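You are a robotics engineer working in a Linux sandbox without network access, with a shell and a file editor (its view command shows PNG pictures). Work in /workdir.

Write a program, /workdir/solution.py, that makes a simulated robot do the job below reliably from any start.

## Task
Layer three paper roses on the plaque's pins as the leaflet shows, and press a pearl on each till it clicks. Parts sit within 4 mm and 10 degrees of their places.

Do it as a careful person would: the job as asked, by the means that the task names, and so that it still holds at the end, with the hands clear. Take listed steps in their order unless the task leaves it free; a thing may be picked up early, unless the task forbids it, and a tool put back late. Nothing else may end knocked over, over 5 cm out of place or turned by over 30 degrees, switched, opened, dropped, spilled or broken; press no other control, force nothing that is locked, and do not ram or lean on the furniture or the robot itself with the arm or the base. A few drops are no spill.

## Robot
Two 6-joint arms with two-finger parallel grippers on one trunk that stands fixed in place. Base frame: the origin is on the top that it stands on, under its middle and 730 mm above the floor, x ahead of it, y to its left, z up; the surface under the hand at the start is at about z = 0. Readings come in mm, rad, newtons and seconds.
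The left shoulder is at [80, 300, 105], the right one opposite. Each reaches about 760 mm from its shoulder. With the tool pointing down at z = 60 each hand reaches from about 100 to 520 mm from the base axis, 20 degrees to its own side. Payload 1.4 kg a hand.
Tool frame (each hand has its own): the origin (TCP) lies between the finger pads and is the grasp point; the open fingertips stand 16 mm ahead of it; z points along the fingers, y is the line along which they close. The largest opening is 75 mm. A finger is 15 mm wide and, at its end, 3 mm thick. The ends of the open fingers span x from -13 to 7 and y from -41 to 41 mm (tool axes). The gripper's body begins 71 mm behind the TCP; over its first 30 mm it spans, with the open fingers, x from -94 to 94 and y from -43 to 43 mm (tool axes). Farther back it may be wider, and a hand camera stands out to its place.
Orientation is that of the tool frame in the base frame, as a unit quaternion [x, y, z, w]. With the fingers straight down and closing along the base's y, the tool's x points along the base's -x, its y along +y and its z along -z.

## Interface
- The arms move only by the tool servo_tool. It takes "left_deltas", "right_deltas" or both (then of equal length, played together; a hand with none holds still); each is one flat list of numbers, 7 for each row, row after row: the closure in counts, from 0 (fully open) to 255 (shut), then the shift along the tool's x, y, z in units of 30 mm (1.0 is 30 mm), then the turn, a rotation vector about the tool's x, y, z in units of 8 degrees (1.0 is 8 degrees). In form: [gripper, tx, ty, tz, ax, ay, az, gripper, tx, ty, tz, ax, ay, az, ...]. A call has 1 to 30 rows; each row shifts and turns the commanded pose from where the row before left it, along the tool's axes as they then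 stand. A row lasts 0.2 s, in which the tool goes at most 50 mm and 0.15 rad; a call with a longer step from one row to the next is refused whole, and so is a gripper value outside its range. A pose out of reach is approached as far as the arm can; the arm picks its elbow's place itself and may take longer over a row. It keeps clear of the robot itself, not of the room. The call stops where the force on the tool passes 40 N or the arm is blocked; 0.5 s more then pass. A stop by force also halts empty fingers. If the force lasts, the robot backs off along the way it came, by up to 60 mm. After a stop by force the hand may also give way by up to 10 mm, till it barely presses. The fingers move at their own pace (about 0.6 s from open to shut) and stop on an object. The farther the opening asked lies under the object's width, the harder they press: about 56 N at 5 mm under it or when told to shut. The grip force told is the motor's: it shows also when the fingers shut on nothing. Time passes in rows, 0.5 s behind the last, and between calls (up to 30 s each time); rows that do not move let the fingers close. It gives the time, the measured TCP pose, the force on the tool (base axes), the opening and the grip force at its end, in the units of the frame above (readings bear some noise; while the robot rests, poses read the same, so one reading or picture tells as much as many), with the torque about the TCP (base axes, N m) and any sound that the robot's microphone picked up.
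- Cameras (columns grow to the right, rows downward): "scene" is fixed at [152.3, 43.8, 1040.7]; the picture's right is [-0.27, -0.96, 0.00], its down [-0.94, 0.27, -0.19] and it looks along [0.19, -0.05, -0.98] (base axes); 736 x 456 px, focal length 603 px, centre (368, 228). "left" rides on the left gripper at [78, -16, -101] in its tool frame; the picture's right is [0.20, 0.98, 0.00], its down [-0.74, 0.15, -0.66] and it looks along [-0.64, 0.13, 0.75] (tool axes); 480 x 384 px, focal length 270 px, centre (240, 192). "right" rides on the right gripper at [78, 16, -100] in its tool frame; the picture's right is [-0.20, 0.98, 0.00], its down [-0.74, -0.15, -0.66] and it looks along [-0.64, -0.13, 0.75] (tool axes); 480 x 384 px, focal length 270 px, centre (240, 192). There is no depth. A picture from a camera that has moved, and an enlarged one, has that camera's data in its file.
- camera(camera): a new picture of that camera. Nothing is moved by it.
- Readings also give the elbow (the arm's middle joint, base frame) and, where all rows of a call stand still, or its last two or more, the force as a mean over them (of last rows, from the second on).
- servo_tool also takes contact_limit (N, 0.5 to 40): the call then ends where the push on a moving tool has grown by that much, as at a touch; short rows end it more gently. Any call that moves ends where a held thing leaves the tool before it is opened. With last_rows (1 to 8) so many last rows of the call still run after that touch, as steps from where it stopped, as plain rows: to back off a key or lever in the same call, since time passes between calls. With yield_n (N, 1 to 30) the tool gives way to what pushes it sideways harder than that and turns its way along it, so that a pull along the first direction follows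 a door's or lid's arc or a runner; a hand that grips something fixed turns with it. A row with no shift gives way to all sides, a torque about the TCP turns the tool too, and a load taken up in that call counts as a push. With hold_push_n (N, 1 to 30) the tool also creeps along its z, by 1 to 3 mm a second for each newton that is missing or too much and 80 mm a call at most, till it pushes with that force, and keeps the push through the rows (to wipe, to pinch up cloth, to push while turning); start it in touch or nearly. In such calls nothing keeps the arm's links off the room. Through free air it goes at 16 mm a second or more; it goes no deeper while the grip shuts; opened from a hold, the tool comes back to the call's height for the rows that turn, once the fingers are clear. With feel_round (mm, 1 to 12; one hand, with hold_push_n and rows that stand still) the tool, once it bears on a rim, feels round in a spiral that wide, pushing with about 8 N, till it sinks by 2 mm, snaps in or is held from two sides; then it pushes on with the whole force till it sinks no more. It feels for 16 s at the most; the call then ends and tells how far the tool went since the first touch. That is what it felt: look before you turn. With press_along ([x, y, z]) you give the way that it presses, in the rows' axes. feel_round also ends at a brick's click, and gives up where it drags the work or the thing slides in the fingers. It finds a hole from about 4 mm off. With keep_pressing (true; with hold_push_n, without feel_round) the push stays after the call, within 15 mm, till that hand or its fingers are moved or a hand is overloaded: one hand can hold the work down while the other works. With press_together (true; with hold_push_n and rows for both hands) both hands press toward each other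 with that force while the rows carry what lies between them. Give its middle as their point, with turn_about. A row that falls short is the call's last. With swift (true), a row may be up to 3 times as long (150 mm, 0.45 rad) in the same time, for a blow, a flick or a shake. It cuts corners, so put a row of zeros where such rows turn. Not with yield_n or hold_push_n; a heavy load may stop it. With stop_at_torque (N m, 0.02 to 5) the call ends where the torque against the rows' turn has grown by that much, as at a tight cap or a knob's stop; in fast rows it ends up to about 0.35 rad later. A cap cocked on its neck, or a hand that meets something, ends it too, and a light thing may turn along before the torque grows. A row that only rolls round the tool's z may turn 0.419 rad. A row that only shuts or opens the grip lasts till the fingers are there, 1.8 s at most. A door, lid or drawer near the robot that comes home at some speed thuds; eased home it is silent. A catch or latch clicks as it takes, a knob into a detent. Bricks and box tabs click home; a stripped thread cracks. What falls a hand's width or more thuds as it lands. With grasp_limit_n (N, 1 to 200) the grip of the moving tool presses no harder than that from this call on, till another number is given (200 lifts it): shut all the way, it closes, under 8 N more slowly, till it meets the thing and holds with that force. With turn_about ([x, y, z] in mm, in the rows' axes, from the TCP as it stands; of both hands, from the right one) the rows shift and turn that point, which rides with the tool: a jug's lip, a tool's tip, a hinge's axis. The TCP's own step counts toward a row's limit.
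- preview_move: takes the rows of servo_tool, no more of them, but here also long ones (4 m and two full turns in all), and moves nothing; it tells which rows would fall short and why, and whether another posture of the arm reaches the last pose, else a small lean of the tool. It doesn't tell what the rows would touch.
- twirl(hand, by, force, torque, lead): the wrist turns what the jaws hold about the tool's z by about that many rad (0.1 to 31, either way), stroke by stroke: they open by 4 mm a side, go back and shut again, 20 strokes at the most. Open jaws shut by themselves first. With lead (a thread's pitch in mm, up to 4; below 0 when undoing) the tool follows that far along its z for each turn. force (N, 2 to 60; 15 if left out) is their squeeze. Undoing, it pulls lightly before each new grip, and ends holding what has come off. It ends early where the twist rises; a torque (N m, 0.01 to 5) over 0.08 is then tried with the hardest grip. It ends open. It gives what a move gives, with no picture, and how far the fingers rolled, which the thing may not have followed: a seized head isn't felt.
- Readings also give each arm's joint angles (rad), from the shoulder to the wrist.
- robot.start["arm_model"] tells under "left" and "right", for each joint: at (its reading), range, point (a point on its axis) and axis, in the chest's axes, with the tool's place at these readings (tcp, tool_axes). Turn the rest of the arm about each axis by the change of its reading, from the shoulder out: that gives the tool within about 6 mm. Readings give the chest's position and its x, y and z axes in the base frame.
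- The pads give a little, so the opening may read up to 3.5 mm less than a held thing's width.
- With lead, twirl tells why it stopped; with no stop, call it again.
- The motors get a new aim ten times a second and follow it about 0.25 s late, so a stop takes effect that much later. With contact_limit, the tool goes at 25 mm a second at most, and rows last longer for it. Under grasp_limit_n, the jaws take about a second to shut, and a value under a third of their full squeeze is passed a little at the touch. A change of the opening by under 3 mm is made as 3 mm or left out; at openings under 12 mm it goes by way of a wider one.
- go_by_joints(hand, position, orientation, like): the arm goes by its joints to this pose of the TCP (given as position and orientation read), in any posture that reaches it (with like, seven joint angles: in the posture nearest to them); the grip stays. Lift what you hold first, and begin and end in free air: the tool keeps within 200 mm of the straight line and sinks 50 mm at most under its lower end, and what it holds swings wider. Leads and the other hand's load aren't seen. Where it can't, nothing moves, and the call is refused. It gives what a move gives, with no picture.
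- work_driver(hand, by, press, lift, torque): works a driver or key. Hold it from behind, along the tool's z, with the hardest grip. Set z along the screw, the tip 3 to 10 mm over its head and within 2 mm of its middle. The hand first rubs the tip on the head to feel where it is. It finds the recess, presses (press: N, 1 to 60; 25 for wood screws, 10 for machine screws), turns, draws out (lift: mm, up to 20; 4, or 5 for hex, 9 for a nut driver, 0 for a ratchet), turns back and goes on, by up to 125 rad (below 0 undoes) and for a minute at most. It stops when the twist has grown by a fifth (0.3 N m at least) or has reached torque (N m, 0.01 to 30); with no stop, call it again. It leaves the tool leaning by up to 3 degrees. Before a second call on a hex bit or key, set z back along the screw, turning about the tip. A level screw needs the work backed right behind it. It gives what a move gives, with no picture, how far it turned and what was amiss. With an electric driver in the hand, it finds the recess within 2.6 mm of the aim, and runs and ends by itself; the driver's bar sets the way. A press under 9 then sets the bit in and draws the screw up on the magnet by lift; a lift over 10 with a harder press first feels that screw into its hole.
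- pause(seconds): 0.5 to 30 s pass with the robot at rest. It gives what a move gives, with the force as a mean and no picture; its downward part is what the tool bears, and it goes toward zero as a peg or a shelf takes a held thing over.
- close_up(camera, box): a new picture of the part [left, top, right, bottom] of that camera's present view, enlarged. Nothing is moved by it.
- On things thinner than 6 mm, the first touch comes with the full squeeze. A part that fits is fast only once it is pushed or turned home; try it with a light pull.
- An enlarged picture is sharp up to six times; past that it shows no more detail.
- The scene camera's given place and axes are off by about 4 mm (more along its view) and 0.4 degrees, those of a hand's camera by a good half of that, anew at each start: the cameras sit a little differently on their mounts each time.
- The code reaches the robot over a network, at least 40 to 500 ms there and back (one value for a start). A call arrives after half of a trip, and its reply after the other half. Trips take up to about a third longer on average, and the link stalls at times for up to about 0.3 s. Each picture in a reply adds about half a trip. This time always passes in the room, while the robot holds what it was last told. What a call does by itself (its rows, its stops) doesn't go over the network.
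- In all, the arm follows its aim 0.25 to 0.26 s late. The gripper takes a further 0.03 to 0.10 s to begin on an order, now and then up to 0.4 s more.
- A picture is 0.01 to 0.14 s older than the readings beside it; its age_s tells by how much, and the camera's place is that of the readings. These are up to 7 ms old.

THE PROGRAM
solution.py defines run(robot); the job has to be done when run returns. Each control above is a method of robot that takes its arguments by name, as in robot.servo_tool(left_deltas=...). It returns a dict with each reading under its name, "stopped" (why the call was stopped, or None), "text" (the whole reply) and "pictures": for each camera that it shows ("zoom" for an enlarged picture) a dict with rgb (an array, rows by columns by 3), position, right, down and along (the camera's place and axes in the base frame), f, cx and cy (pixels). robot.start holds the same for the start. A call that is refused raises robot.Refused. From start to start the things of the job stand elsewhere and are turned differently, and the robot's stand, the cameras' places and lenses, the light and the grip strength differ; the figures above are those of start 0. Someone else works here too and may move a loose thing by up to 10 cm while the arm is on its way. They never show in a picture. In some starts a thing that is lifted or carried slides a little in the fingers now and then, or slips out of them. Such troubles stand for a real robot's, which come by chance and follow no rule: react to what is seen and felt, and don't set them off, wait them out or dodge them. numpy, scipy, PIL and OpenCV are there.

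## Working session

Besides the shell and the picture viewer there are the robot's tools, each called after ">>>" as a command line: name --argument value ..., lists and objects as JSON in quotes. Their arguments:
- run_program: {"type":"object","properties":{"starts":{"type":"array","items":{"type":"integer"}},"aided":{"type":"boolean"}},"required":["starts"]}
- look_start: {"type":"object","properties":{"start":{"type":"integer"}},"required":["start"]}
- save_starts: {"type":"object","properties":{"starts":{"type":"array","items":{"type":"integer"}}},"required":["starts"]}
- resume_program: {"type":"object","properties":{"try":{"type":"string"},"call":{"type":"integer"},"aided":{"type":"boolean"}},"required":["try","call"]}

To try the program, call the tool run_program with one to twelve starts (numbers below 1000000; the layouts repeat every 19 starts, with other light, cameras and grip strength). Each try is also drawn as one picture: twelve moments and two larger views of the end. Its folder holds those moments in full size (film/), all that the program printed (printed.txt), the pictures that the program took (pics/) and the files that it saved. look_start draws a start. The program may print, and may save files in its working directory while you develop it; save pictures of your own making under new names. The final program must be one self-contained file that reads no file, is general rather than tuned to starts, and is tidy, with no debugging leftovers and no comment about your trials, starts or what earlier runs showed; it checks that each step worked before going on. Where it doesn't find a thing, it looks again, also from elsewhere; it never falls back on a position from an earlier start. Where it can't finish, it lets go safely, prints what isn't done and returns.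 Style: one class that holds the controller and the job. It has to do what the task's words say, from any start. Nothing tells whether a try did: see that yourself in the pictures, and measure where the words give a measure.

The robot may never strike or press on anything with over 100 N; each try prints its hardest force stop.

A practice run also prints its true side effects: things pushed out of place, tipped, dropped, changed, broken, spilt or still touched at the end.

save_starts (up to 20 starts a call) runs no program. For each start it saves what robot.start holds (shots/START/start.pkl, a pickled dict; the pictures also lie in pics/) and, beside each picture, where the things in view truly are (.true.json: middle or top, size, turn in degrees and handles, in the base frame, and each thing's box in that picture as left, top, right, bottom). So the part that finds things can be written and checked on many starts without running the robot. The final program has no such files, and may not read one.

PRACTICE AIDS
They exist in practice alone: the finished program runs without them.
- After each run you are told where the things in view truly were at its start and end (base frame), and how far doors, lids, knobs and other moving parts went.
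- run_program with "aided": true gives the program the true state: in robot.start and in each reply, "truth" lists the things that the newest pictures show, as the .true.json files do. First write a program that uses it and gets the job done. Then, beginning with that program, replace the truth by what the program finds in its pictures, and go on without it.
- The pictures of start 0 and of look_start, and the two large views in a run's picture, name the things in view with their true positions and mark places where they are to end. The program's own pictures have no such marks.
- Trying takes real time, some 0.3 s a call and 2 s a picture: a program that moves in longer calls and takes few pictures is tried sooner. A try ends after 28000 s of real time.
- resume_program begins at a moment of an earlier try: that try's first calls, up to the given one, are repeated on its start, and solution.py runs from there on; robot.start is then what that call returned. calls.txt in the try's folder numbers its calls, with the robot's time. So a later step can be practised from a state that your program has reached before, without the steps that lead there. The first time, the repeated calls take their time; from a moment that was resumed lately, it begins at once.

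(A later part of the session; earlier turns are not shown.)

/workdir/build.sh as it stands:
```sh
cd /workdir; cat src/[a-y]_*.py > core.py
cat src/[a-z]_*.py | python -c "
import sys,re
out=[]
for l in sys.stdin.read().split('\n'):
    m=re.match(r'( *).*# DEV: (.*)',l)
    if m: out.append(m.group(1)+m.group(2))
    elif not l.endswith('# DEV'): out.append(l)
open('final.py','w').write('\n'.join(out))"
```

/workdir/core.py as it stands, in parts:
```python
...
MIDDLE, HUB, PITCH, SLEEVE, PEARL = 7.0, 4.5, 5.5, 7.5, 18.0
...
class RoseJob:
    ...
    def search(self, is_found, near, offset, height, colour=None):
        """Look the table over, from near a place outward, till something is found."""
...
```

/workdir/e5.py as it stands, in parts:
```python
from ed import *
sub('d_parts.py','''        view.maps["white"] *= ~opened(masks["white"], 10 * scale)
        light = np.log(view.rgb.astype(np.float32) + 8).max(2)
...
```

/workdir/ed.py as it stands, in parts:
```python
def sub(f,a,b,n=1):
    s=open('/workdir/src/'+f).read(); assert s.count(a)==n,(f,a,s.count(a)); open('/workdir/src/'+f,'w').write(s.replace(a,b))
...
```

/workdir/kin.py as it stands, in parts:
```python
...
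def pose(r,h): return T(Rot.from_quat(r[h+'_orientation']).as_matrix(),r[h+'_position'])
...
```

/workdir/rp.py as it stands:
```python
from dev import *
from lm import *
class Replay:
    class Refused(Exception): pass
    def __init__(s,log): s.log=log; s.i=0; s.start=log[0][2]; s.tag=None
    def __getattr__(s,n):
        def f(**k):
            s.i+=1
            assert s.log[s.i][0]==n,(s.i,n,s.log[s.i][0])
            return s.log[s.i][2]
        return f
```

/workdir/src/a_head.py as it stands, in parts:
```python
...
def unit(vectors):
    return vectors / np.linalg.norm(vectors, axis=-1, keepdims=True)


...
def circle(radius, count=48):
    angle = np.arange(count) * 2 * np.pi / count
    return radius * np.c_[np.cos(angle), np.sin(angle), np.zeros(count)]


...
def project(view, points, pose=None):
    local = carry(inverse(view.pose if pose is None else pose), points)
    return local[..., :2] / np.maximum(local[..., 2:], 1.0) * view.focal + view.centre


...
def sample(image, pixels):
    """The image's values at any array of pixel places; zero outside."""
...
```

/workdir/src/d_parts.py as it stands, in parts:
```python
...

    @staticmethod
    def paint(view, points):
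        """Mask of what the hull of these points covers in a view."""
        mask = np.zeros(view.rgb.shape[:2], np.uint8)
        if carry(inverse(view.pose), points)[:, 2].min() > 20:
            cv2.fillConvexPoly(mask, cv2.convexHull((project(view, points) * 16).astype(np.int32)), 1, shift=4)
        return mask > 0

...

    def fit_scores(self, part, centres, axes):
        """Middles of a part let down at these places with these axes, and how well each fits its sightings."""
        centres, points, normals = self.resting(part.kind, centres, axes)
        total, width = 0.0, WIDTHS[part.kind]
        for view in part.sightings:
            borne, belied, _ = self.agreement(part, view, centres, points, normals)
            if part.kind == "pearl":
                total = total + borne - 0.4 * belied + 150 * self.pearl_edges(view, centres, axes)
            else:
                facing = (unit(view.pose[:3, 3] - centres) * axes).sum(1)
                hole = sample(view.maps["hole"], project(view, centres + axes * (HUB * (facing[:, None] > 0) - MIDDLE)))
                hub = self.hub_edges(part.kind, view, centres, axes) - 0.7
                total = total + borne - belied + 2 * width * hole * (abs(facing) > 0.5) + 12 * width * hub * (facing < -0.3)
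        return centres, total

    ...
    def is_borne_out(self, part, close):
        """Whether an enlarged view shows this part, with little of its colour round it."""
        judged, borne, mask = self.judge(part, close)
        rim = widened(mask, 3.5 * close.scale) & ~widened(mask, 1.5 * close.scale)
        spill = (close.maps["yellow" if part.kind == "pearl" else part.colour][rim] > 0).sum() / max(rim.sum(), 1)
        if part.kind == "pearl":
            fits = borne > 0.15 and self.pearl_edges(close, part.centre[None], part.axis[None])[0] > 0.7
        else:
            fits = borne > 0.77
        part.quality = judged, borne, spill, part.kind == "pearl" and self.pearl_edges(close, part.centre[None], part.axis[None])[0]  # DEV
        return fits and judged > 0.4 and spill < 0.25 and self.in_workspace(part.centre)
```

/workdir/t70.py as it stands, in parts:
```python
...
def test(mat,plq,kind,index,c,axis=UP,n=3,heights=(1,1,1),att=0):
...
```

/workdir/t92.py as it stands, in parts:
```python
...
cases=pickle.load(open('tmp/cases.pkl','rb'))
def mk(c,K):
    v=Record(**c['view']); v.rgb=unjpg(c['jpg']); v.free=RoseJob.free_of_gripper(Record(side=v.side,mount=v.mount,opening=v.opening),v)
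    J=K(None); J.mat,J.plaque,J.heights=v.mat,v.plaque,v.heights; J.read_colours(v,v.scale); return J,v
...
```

View /workdir/tmp/a.png

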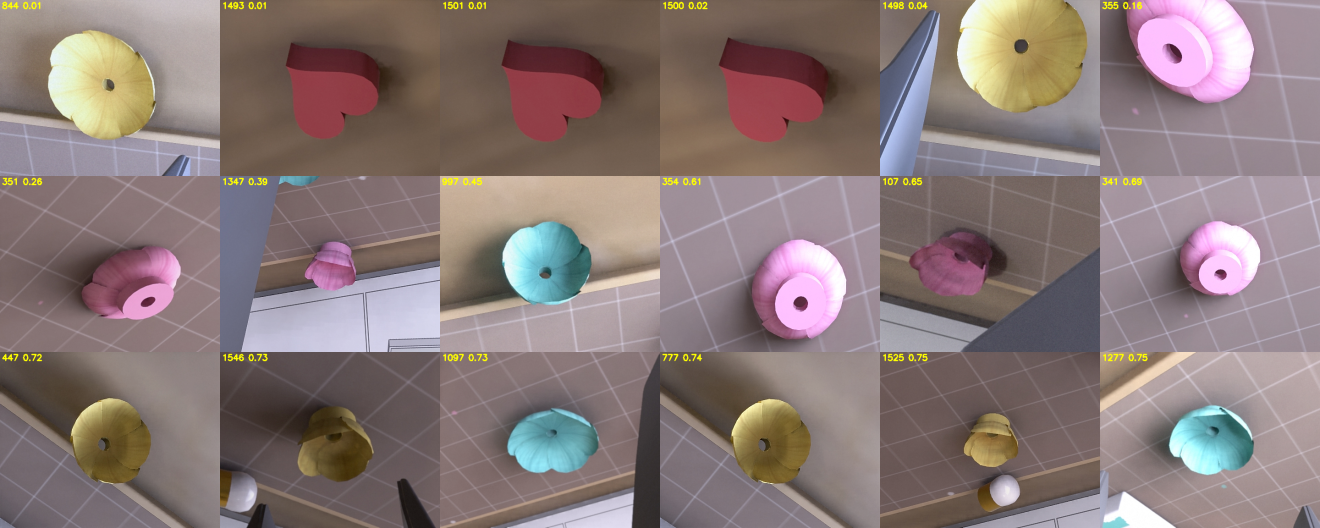

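```bash
cd /workdir; python - <<'E'
from ed import *
sub('d_parts.py','''                facing = (unit(view.pose[:3, 3] - centres) * axes).sum(1)
                hole = sample(view.maps["hole"], project(view, centres + axes * (HUB * (facing[:, None] > 0) - MIDDLE)))
''','''                facing, hole = self.holes(view, centres, axes)
''')
sub('d_parts.py','''    def fit_scores(self, part, centres, axes):''','''    @staticmethod
    def holes(view, centres, axes):
        """How squarely these layers face a view, below zero with their undersides, and how dark it shows their holes."""
        facing = (unit(view.pose[:3, 3] - centres) * axes).sum(1)
        return facing, sample(view.maps["hole"], project(view, centres + axes * (HUB * (facing[:, None] > 0) - MIDDLE)))

    def fit_scores(self, part, centres, axes):''')
sub('d_parts.py','''            fits = borne > 0.77
''','''            facing, darkness = self.holes(close, part.centre + circle(2, 8), part.axis[None])
            fits = borne > 0.77 and (darkness.max() > 0.15 or abs(facing[0]) < (0.67 if part.kind == "small" else 0.5))
''')
sub('d_parts.py','''"""Whether an enlarged view shows this part, with little of its colour round it."""''','''"""Whether an enlarged view shows this part, a layer with its hole, and little of its colour round it."""''')
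E
sh build.sh; cat > t96.py <<'E'
from t92 import *
import re
def hv(n):
    c=cases[n]; m=re.search(r'\[ *(-?[\d.]+) +(-?[\d.]+) +(-?[\d.]+) *\] tilt (\d+) az (-?\d+) n\d q\[([^\]]*)\]',c['line'])
    if not m or c['colour']=='white' or float(m.group(6).split()[1])<.77: return
    J,v=mk(c,RoseJob); ce=np.array([float(m.group(k)) for k in (1,2,3)]); t,a=np.radians([float(m.group(4)),float(m.group(5))]); ax=np.array([np.sin(t)*np.cos(a),np.sin(t)*np.sin(a),np.cos(t)])
    p=Record(kind=c['kinds'][0],colour=c['colour'],centre=ce,axis=ax); ok=J.is_borne_out(p,v); f,d=J.holes(v,ce+circle(2,8),ax[None])
    if not ok or d.max()<.45: return ok,round(float(d.max()),2),round(float(f[0]),2),n,c['run'],c['line'][:110]
if __name__=='__main__':
    with mp.Pool(2) as P: R=[r for r in P.map(hv,range(0,len(cases))) if r]
    for r in R: print(*r)
E
export OMP_NUM_THREADS=1 OPENBLAS_NUM_THREADS=1; time python t96.py; cat t70.py
```

```text
True 0.4 0.57 11 024_start16 [ 59    99]    found small pink [536.4 -12.9  16. ] tilt 0 az 0 n1 q[1.   0.98 0.01 0.  ]
True 0.32 0.53 39 024_start16 [509   682]   inspect True small pink [536.2 -12.9  16. ] tilt 0 az 180 n2 q[1.   0.99 0.01 0.  ]
True 0.19 0.53 40 024_start16 [523   707]    found small pink [312.5 196.2  16. ] tilt 0 az 0 n1 q[1.   0.97 0.   0.  ]
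True 0.23 0.53 237 024_start901 [ 64   125]    found small pink [ 535.3 -105.3   16. ] tilt 0 az 0 n1 q[0.99 0.99 0.01 0.  ]
True 0.36 0.53 285 024_start903 [ 55    96]    found small yellow [488.  -67.9  16. ] tilt 0 az -180 n1 q[1.   0.99 0.01 0.  ]
True 0.16 0.65 351 024_start903 [876  1394]    found medium pink [348.9 107.6  16. ] tilt 0 az 0 n1 q[0.66 0.85 0.01 0.  ]
False 0.55 0.96 354 024_start903 [895  1443]    found small pink [345.5 112.7  16. ] tilt 0 az 0 n1 q[0.4  0.98 0.15 0.  ] REPLACES
False 0.08 0.85 355 024_start903 [902  1453]    found small pink [350.5 117.1  16. ] tilt 0 az -180 n1 q[0.92 0.98 0.18 0.  ] REPLACES
True 0.31 0.53 375 024_start907 [ 55    98]    found small yellow [ 515.6 -108.6   16. ] tilt 0 az 0 n1 q[0.99 0.97 0.01 0.  ]
True 0.44 0.52 538 024_start910 [1231  1911]   inspect True small yellow [526.9  61.2  16. ] tilt 0 az -0 n2 q[0.99 0.94 0.   0.  ]
True 0.41 0.21 542 024_start910 [1304  1999]   inspect True small teal [ 385.  -237.2   18.7] tilt 61 az -2 n2 q[0.99 0.99 0.   0.  ]
True 0.37 0.5 543 024_start910 [1315  2018]    found small teal [ 343.1 -239.2   16. ] tilt 0 az 180 n1 q[1.   0.98 0.   0.  ]
True 0.21 0.55 552 025_start1 [ 55   108]    found small pink [532.7 -74.9  16. ] tilt 0 az 180 n1 q[1.   0.99 0.   0.  ]
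True 0.2 0.53 674 026_start901 [ 66   126]    found small pink [ 535.7 -105.4   16. ] tilt 0 az 0 n1 q[1.   0.99 0.01 0.  ]
True 0.34 0.53 721 026_start903 [ 59    96]    found small yellow [488.1 -67.8  16. ] tilt 0 az 180 n1 q[1.   0.99 0.   0.  ]
True 0.28 0.48 832 026_start910 [928  1346]   inspect True small yellow [527.2  61.2  16. ] tilt 0 az 0 n2 q[0.99 0.9  0.   0.  ]
True 0.35 0.51 833 026_start910 [941  1369]    found small yellow [ 344.1 -315.    16. ] tilt 0 az 0 n1 q[0.99 0.99 0.   0.  ]
False 0.01 0.67 844 026_start950 [ 52    80]    found large yellow [211.7 206.1  11.1] tilt 32 az -108 n1 q[1.   0.94 0.13 0.  ]
False 0.2 0.56 899 026_start953 [ 44    63]    found medium yellow [489.7 323.2  16.9] tilt 7 az 24 n1 q[0.79 0.91 0.11 0.  ]
True 0.26 0.54 1151 027_start103 [ 66   103]    found small pink [ 535.8 -105.5   16. ] tilt 0 az 0 n1 q[0.99 0.99 0.   0.  ]
True 0.07 0.51 1197 027_start104 [ 62   111]    found small teal [ 516.9 -154.1   16. ] tilt 0 az 0 n1 q[0.99 0.98 0.   0.  ]
True 0.14 0.53 1253 027_start105 [ 60   108]    found small yellow [487.  -47.8  16. ] tilt 0 az -180 n1 q[1.   0.99 0.06 0.  ]
True 0.06 0.52 1327 027_start106 [603   770]    found small yellow [345.6 293.9  16. ] tilt 0 az 180 n1 q[1.   0.99 0.07 0.  ]
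True 0.31 0.07 1328 027_start106 [607   779]   inspect False small yellow [340.4 294.7  18.9] tilt 60 az -10 n2 q[0.98 0.99 0.   0.  ]
True 0.26 0.29 1329 027_start106 [611   784]   inspect True small yellow [340.4 294.8  18.8] tilt 61 az -11 n3 q[0.98 0.98 0.   0.  ]
True 0.27 0.54 1330 027_start106 [623   805]    found small yellow [341.7 294.3  16. ] tilt 0 az 0 n1 q[1.   0.98 0.03 0.  ]
True 0.39 -0.68 1347 027_start107 [ 40    69]    found small pink [523.5  13.5  18.8] tilt 76 az -32 n1 q[0.99 0.95 0.   0.  ]
False 0.76 0.76 1489 027_start109 [300   506]    found medium yellow [172.1 244.9   9.3] tilt 17 az -88 n1 q[0.54 0.97 0.25 0.  ]
False 0.77 0.85 1492 027_start109 [311   530]    found medium yellow [174.1 251.8  10.3] tilt 32 az 110 n1 q[0.42 1.   0.21 0.  ] REPLACES
False 0.01 0.73 1493 027_start109 [345   596]    found large pink [ 490.5 -467.7   11.8] tilt 36 az 64 n1 q[0.99 0.92 0.14 0.  ]
False 0.04 0.98 1498 027_start109 [382   693]    found small yellow [184. 243.   7.] tilt 0 az 180 n1 q[0.58 0.99 0.2  0.  ]
False 0.02 0.79 1500 027_start109 [423   781]    found large pink [ 489.9 -467.4   11.5] tilt 33 az 74 n1 q[1.   0.89 0.11 0.  ]
False 0.01 0.79 1501 027_start109 [518   985]    found large pink [ 490.1 -467.7   11.3] tilt 31 az 69 n1 q[0.99 0.9  0.1  0.  ]
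True 0.27 0.57 1569 027_start111 [ 58   112]    found small pink [536.  -12.7  16. ] tilt 0 az -180 n1 q[1.   0.98 0.   0.  ]
True 0.38 0.55 1589 027_start111 [475   746]   inspect True small pink [535.4 -12.4  16. ] tilt 0 az 0 n2 q[1.   0.99 0.   0.  ]
True 0.25 0.55 1590 027_start111 [493   782]    found small pink [314.2 196.   16. ] tilt 0 az -0 n1 q[1.   0.99 0.   0.  ]
from rp import *
log=load('019_start13')
class Rb: start=log[0][2]
J=RoseJob(Rb); H=J.hands['left']
def test(mat,plq,kind,index,c,axis=UP,n=3,heights=(1,1,1),att=0):
    J.mat=np.array(mat,float); J.plaque=np.array([*plq,0.]); J.heights=list(heights)
    for h in J.hands.values(): h.misses=[]
    p=Record(kind=kind,colour='pink',centre=np.array(c,float),axis=np.array(axis,float),sightings=[]); J.parts=[p]
    for k in range(n):
        try:
            t=time.time(); pl=J.plan(p,index,att); s=''
            if pl.end is not None: cs,po=J.plan_put(pl,pl.end); s=f'put {cs:.1f} {po[:3,3].round()}'
            print(kind,index,c,pdesc(J,pl),s,f'{time.time()-t:.1f}s'); pl.hand.misses.append(pl.pose)
        except RuntimeError as e: print(c,e); break
if __name__=='__main__':
  test((390,10),(340,10),'medium',2,(325,270,16),n=1); test((390,10),(340,10),'medium',2,(264,196,16),n=1)
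  test((390,10),(340,10),'small',2,(325,270,16),n=1); test((390,10),(340,10),'small',2,(525,300,16),n=1); test((390,10),(340,10),'small',0,(525,-300,16),n=1)
  test((270,110),(220,110),'pearl',1,(319,-50,15.9),(.69,-.72,0),n=3)
  for c in ([149.7,-218.2,7],[150,-180,7],[170,-300,7],[150,0,7],[150,-120,7]): test((390,-110),(340,-110),'large',0,c,n=2)
real	1m2.872s
user	1m39.164s
sys	0m9.806s
```

```bash
cd /workdir; cat > t97.py <<'E'
from t70 import *
rg=np.random.default_rng(1)
for k in range(14):
    c=(270+rg.uniform(40,150),110+rg.uniform(-330,330),15.9); a=rg.uniform(0,6.28)
    test((270,110),(220,110),'pearl',k%3,np.round(c,1),(np.cos(a),np.sin(a),0),n=1,heights=(4,4,4))
for k in range(6):
    c=(370+rg.uniform(100,155),rg.uniform(-230,230),15.9); a=rg.uniform(0,6.28)
    test((370,0),(320,0),'pearl',k%3,np.round(c,1),(np.cos(a),np.sin(a),0),n=1,heights=(4,4,4))
for kind in ('leaf','small'):
  for c in ((415,180,16),(420,-100,16),(400,300,16)): test((270,110),(220,110),kind,1,c,n=1); test((270,110),(220,110),kind,1,c,(0,0,-1),n=1)
E
python t97.py
```

```text
pearl 0 [366.3 407.3  15.9] left head 50 (bear 19 r 325) lean -22 end 40 crowd 0.0 put 1.0 [338. 271.  30.] 0.4s
pearl 1 [414.4 -14.2  15.9] left head -30 (bear -42 r 474) lean 32 end -40 crowd 0.6 put 2.4 [254. 268.  29.] 1.6s
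pearl 2 [401.   50.1  15.9] right head 20 (bear 46 r 489) lean 32 end -40 crowd 0.6 put 3.1 [179. -57.  28.] 1.1s
pearl 0 [313.  277.3  15.9] left head 10 (bear -5 r 254) lean 36 end -40 crowd 0.7 put 2.0 [254. 268.  28.] 0.7s
pearl 1 [346.3 300.4  15.9] left head -70 (bear 0 r 286) lean 40 end -40 crowd 0.0 put 2.4 [255. 269.  28.] 1.2s
pearl 2 [ 359.9 -131.5   15.9] left head -40 (bear -55 r 525) lean 40 end -40 crowd 0.0 put 2.9 [255. 268.  28.] 1.7s
pearl 0 [332.4 -46.9  15.9] right head 90 (bear 43 r 372) lean 40 end -40 crowd 0.0 put 3.9 [179. -57.  28.] 0.8s
pearl 1 [340.8 100.2  15.9] left head -90 (bear -35 r 345) lean -22 end -22 crowd 0.0 put 1.8 [346. 276.  28.] 2.0s
pearl 2 [415.8 258.4  15.9] left head 10 (bear -7 r 358) lean 40 end -40 crowd 0.0 put 2.9 [254. 268.  28.] 1.4s
pearl 0 [ 340.5 -114.    15.9] right head -10 (bear 34 r 337) lean 0 end 0 crowd 0.0 put 2.0 [172. -51.  26.] 2.0s
pearl 1 [ 366.8 -143.5   15.9] right head 40 (bear 27 r 344) lean 40 end -40 crowd 0.0 put 3.5 [179. -58.  28.] 0.7s
pearl 2 [395.4 184.6  15.9] left head 60 (bear -19 r 355) lean 4 end 4 crowd 0.0 put 1.9 [341. 143.  27.] 1.7s
pearl 0 [314.4 128.9  15.9] left head -10 (bear -34 r 307) lean 24 end -40 crowd 3.1 put 1.8 [253. 295.  29.] 0.5s
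pearl 1 [316.9 203.3  15.9] left head -50 (bear -21 r 274) lean -28 end 40 crowd 0.0 put 1.3 [337. 271.  30.] 0.9s
pearl 0 [ 502.6 -110.4   15.9] left head -50 (bear -43 r 604) lean 40 end 40 crowd 0.0 put 4.7 [320. 186.  27.] 3.0s
pearl 1 [498.    5.   15.9] right head 90 (bear 35 r 534) lean 40 end -40 crowd 0.0 put 11.1 [ 255. -166.   28.] 1.4s
pearl 2 [478.1 147.   15.9] right head 70 (bear 47 r 612) lean 40 end -40 crowd 0.0 put 2.0 [ 255. -165.   28.] 2.2s
pearl 0 [ 513.3 -141.9   15.9] right head 100 (bear 19 r 480) lean 36 end -40 crowd 0.4 put 11.5 [ 254. -166.   28.] 2.5s
pearl 1 [ 480.5 -192.5   15.9] right head 120 (bear 14 r 434) lean 28 end -40 crowd 0.0 put 11.1 [ 253. -166.   29.] 3.1s
pearl 2 [517.4 173.2  15.9] left head -10 (bear -15 r 475) lean 40 end -36 crowd 0.0 put 11.3 [254. 160.  28.] 1.5s
leaf 1 (415, 180, 16) left head -90 (bear -19 r 375) lean 0 end None crowd 0.0  0.3s
leaf 1 (415, 180, 16) left head -100 (bear -19 r 375) lean -32 end 60 crowd 0.0 put 1.3 [326. 272.  62.] 10.4s
leaf 1 (420, -100, 16) right head 20 (bear 29 r 412) lean 20 end None crowd 0.0  0.3s
leaf 1 (420, -100, 16) left head -170 (bear -48 r 538) lean -32 end 60 crowd 0.0 put 1.3 [326. 272.  62.] 10.8s
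leaf 1 (400, 300, 16) left head -0 (bear 0 r 340) lean 8 end None crowd 0.0  0.3s
leaf 1 (400, 300, 16) left head 70 (bear 0 r 340) lean -32 end 60 crowd 0.0 put 1.3 [326. 272.  62.] 8.4s
small 1 (415, 180, 16) left head -80 (bear -19 r 375) lean 0 end None crowd 0.0  0.3s
small 1 (415, 180, 16) left head -90 (bear -19 r 375) lean -32 end 60 crowd 0.0 put 1.3 [326. 272.  62.] 11.5s
small 1 (420, -100, 16) right head 80 (bear 29 r 412) lean 0 end 0 crowd 0.0 put 1.8 [145. -55.  29.] 2.7s
small 1 (420, -100, 16) right head 110 (bear 29 r 412) lean -32 end 60 crowd 0.0 put 2.3 [186. -72.  62.] 15.0s
small 1 (400, 300, 16) left head 50 (bear 0 r 340) lean 0 end None crowd 0.0  0.3s
small 1 (400, 300, 16) left head 70 (bear 0 r 340) lean -32 end 60 crowd 0.0 put 1.3 [326. 272.  62.] 9.5s
```

```bash
cd /workdir; sh build.sh; cp devsol.py solution.py
```

```text
(no output)
```

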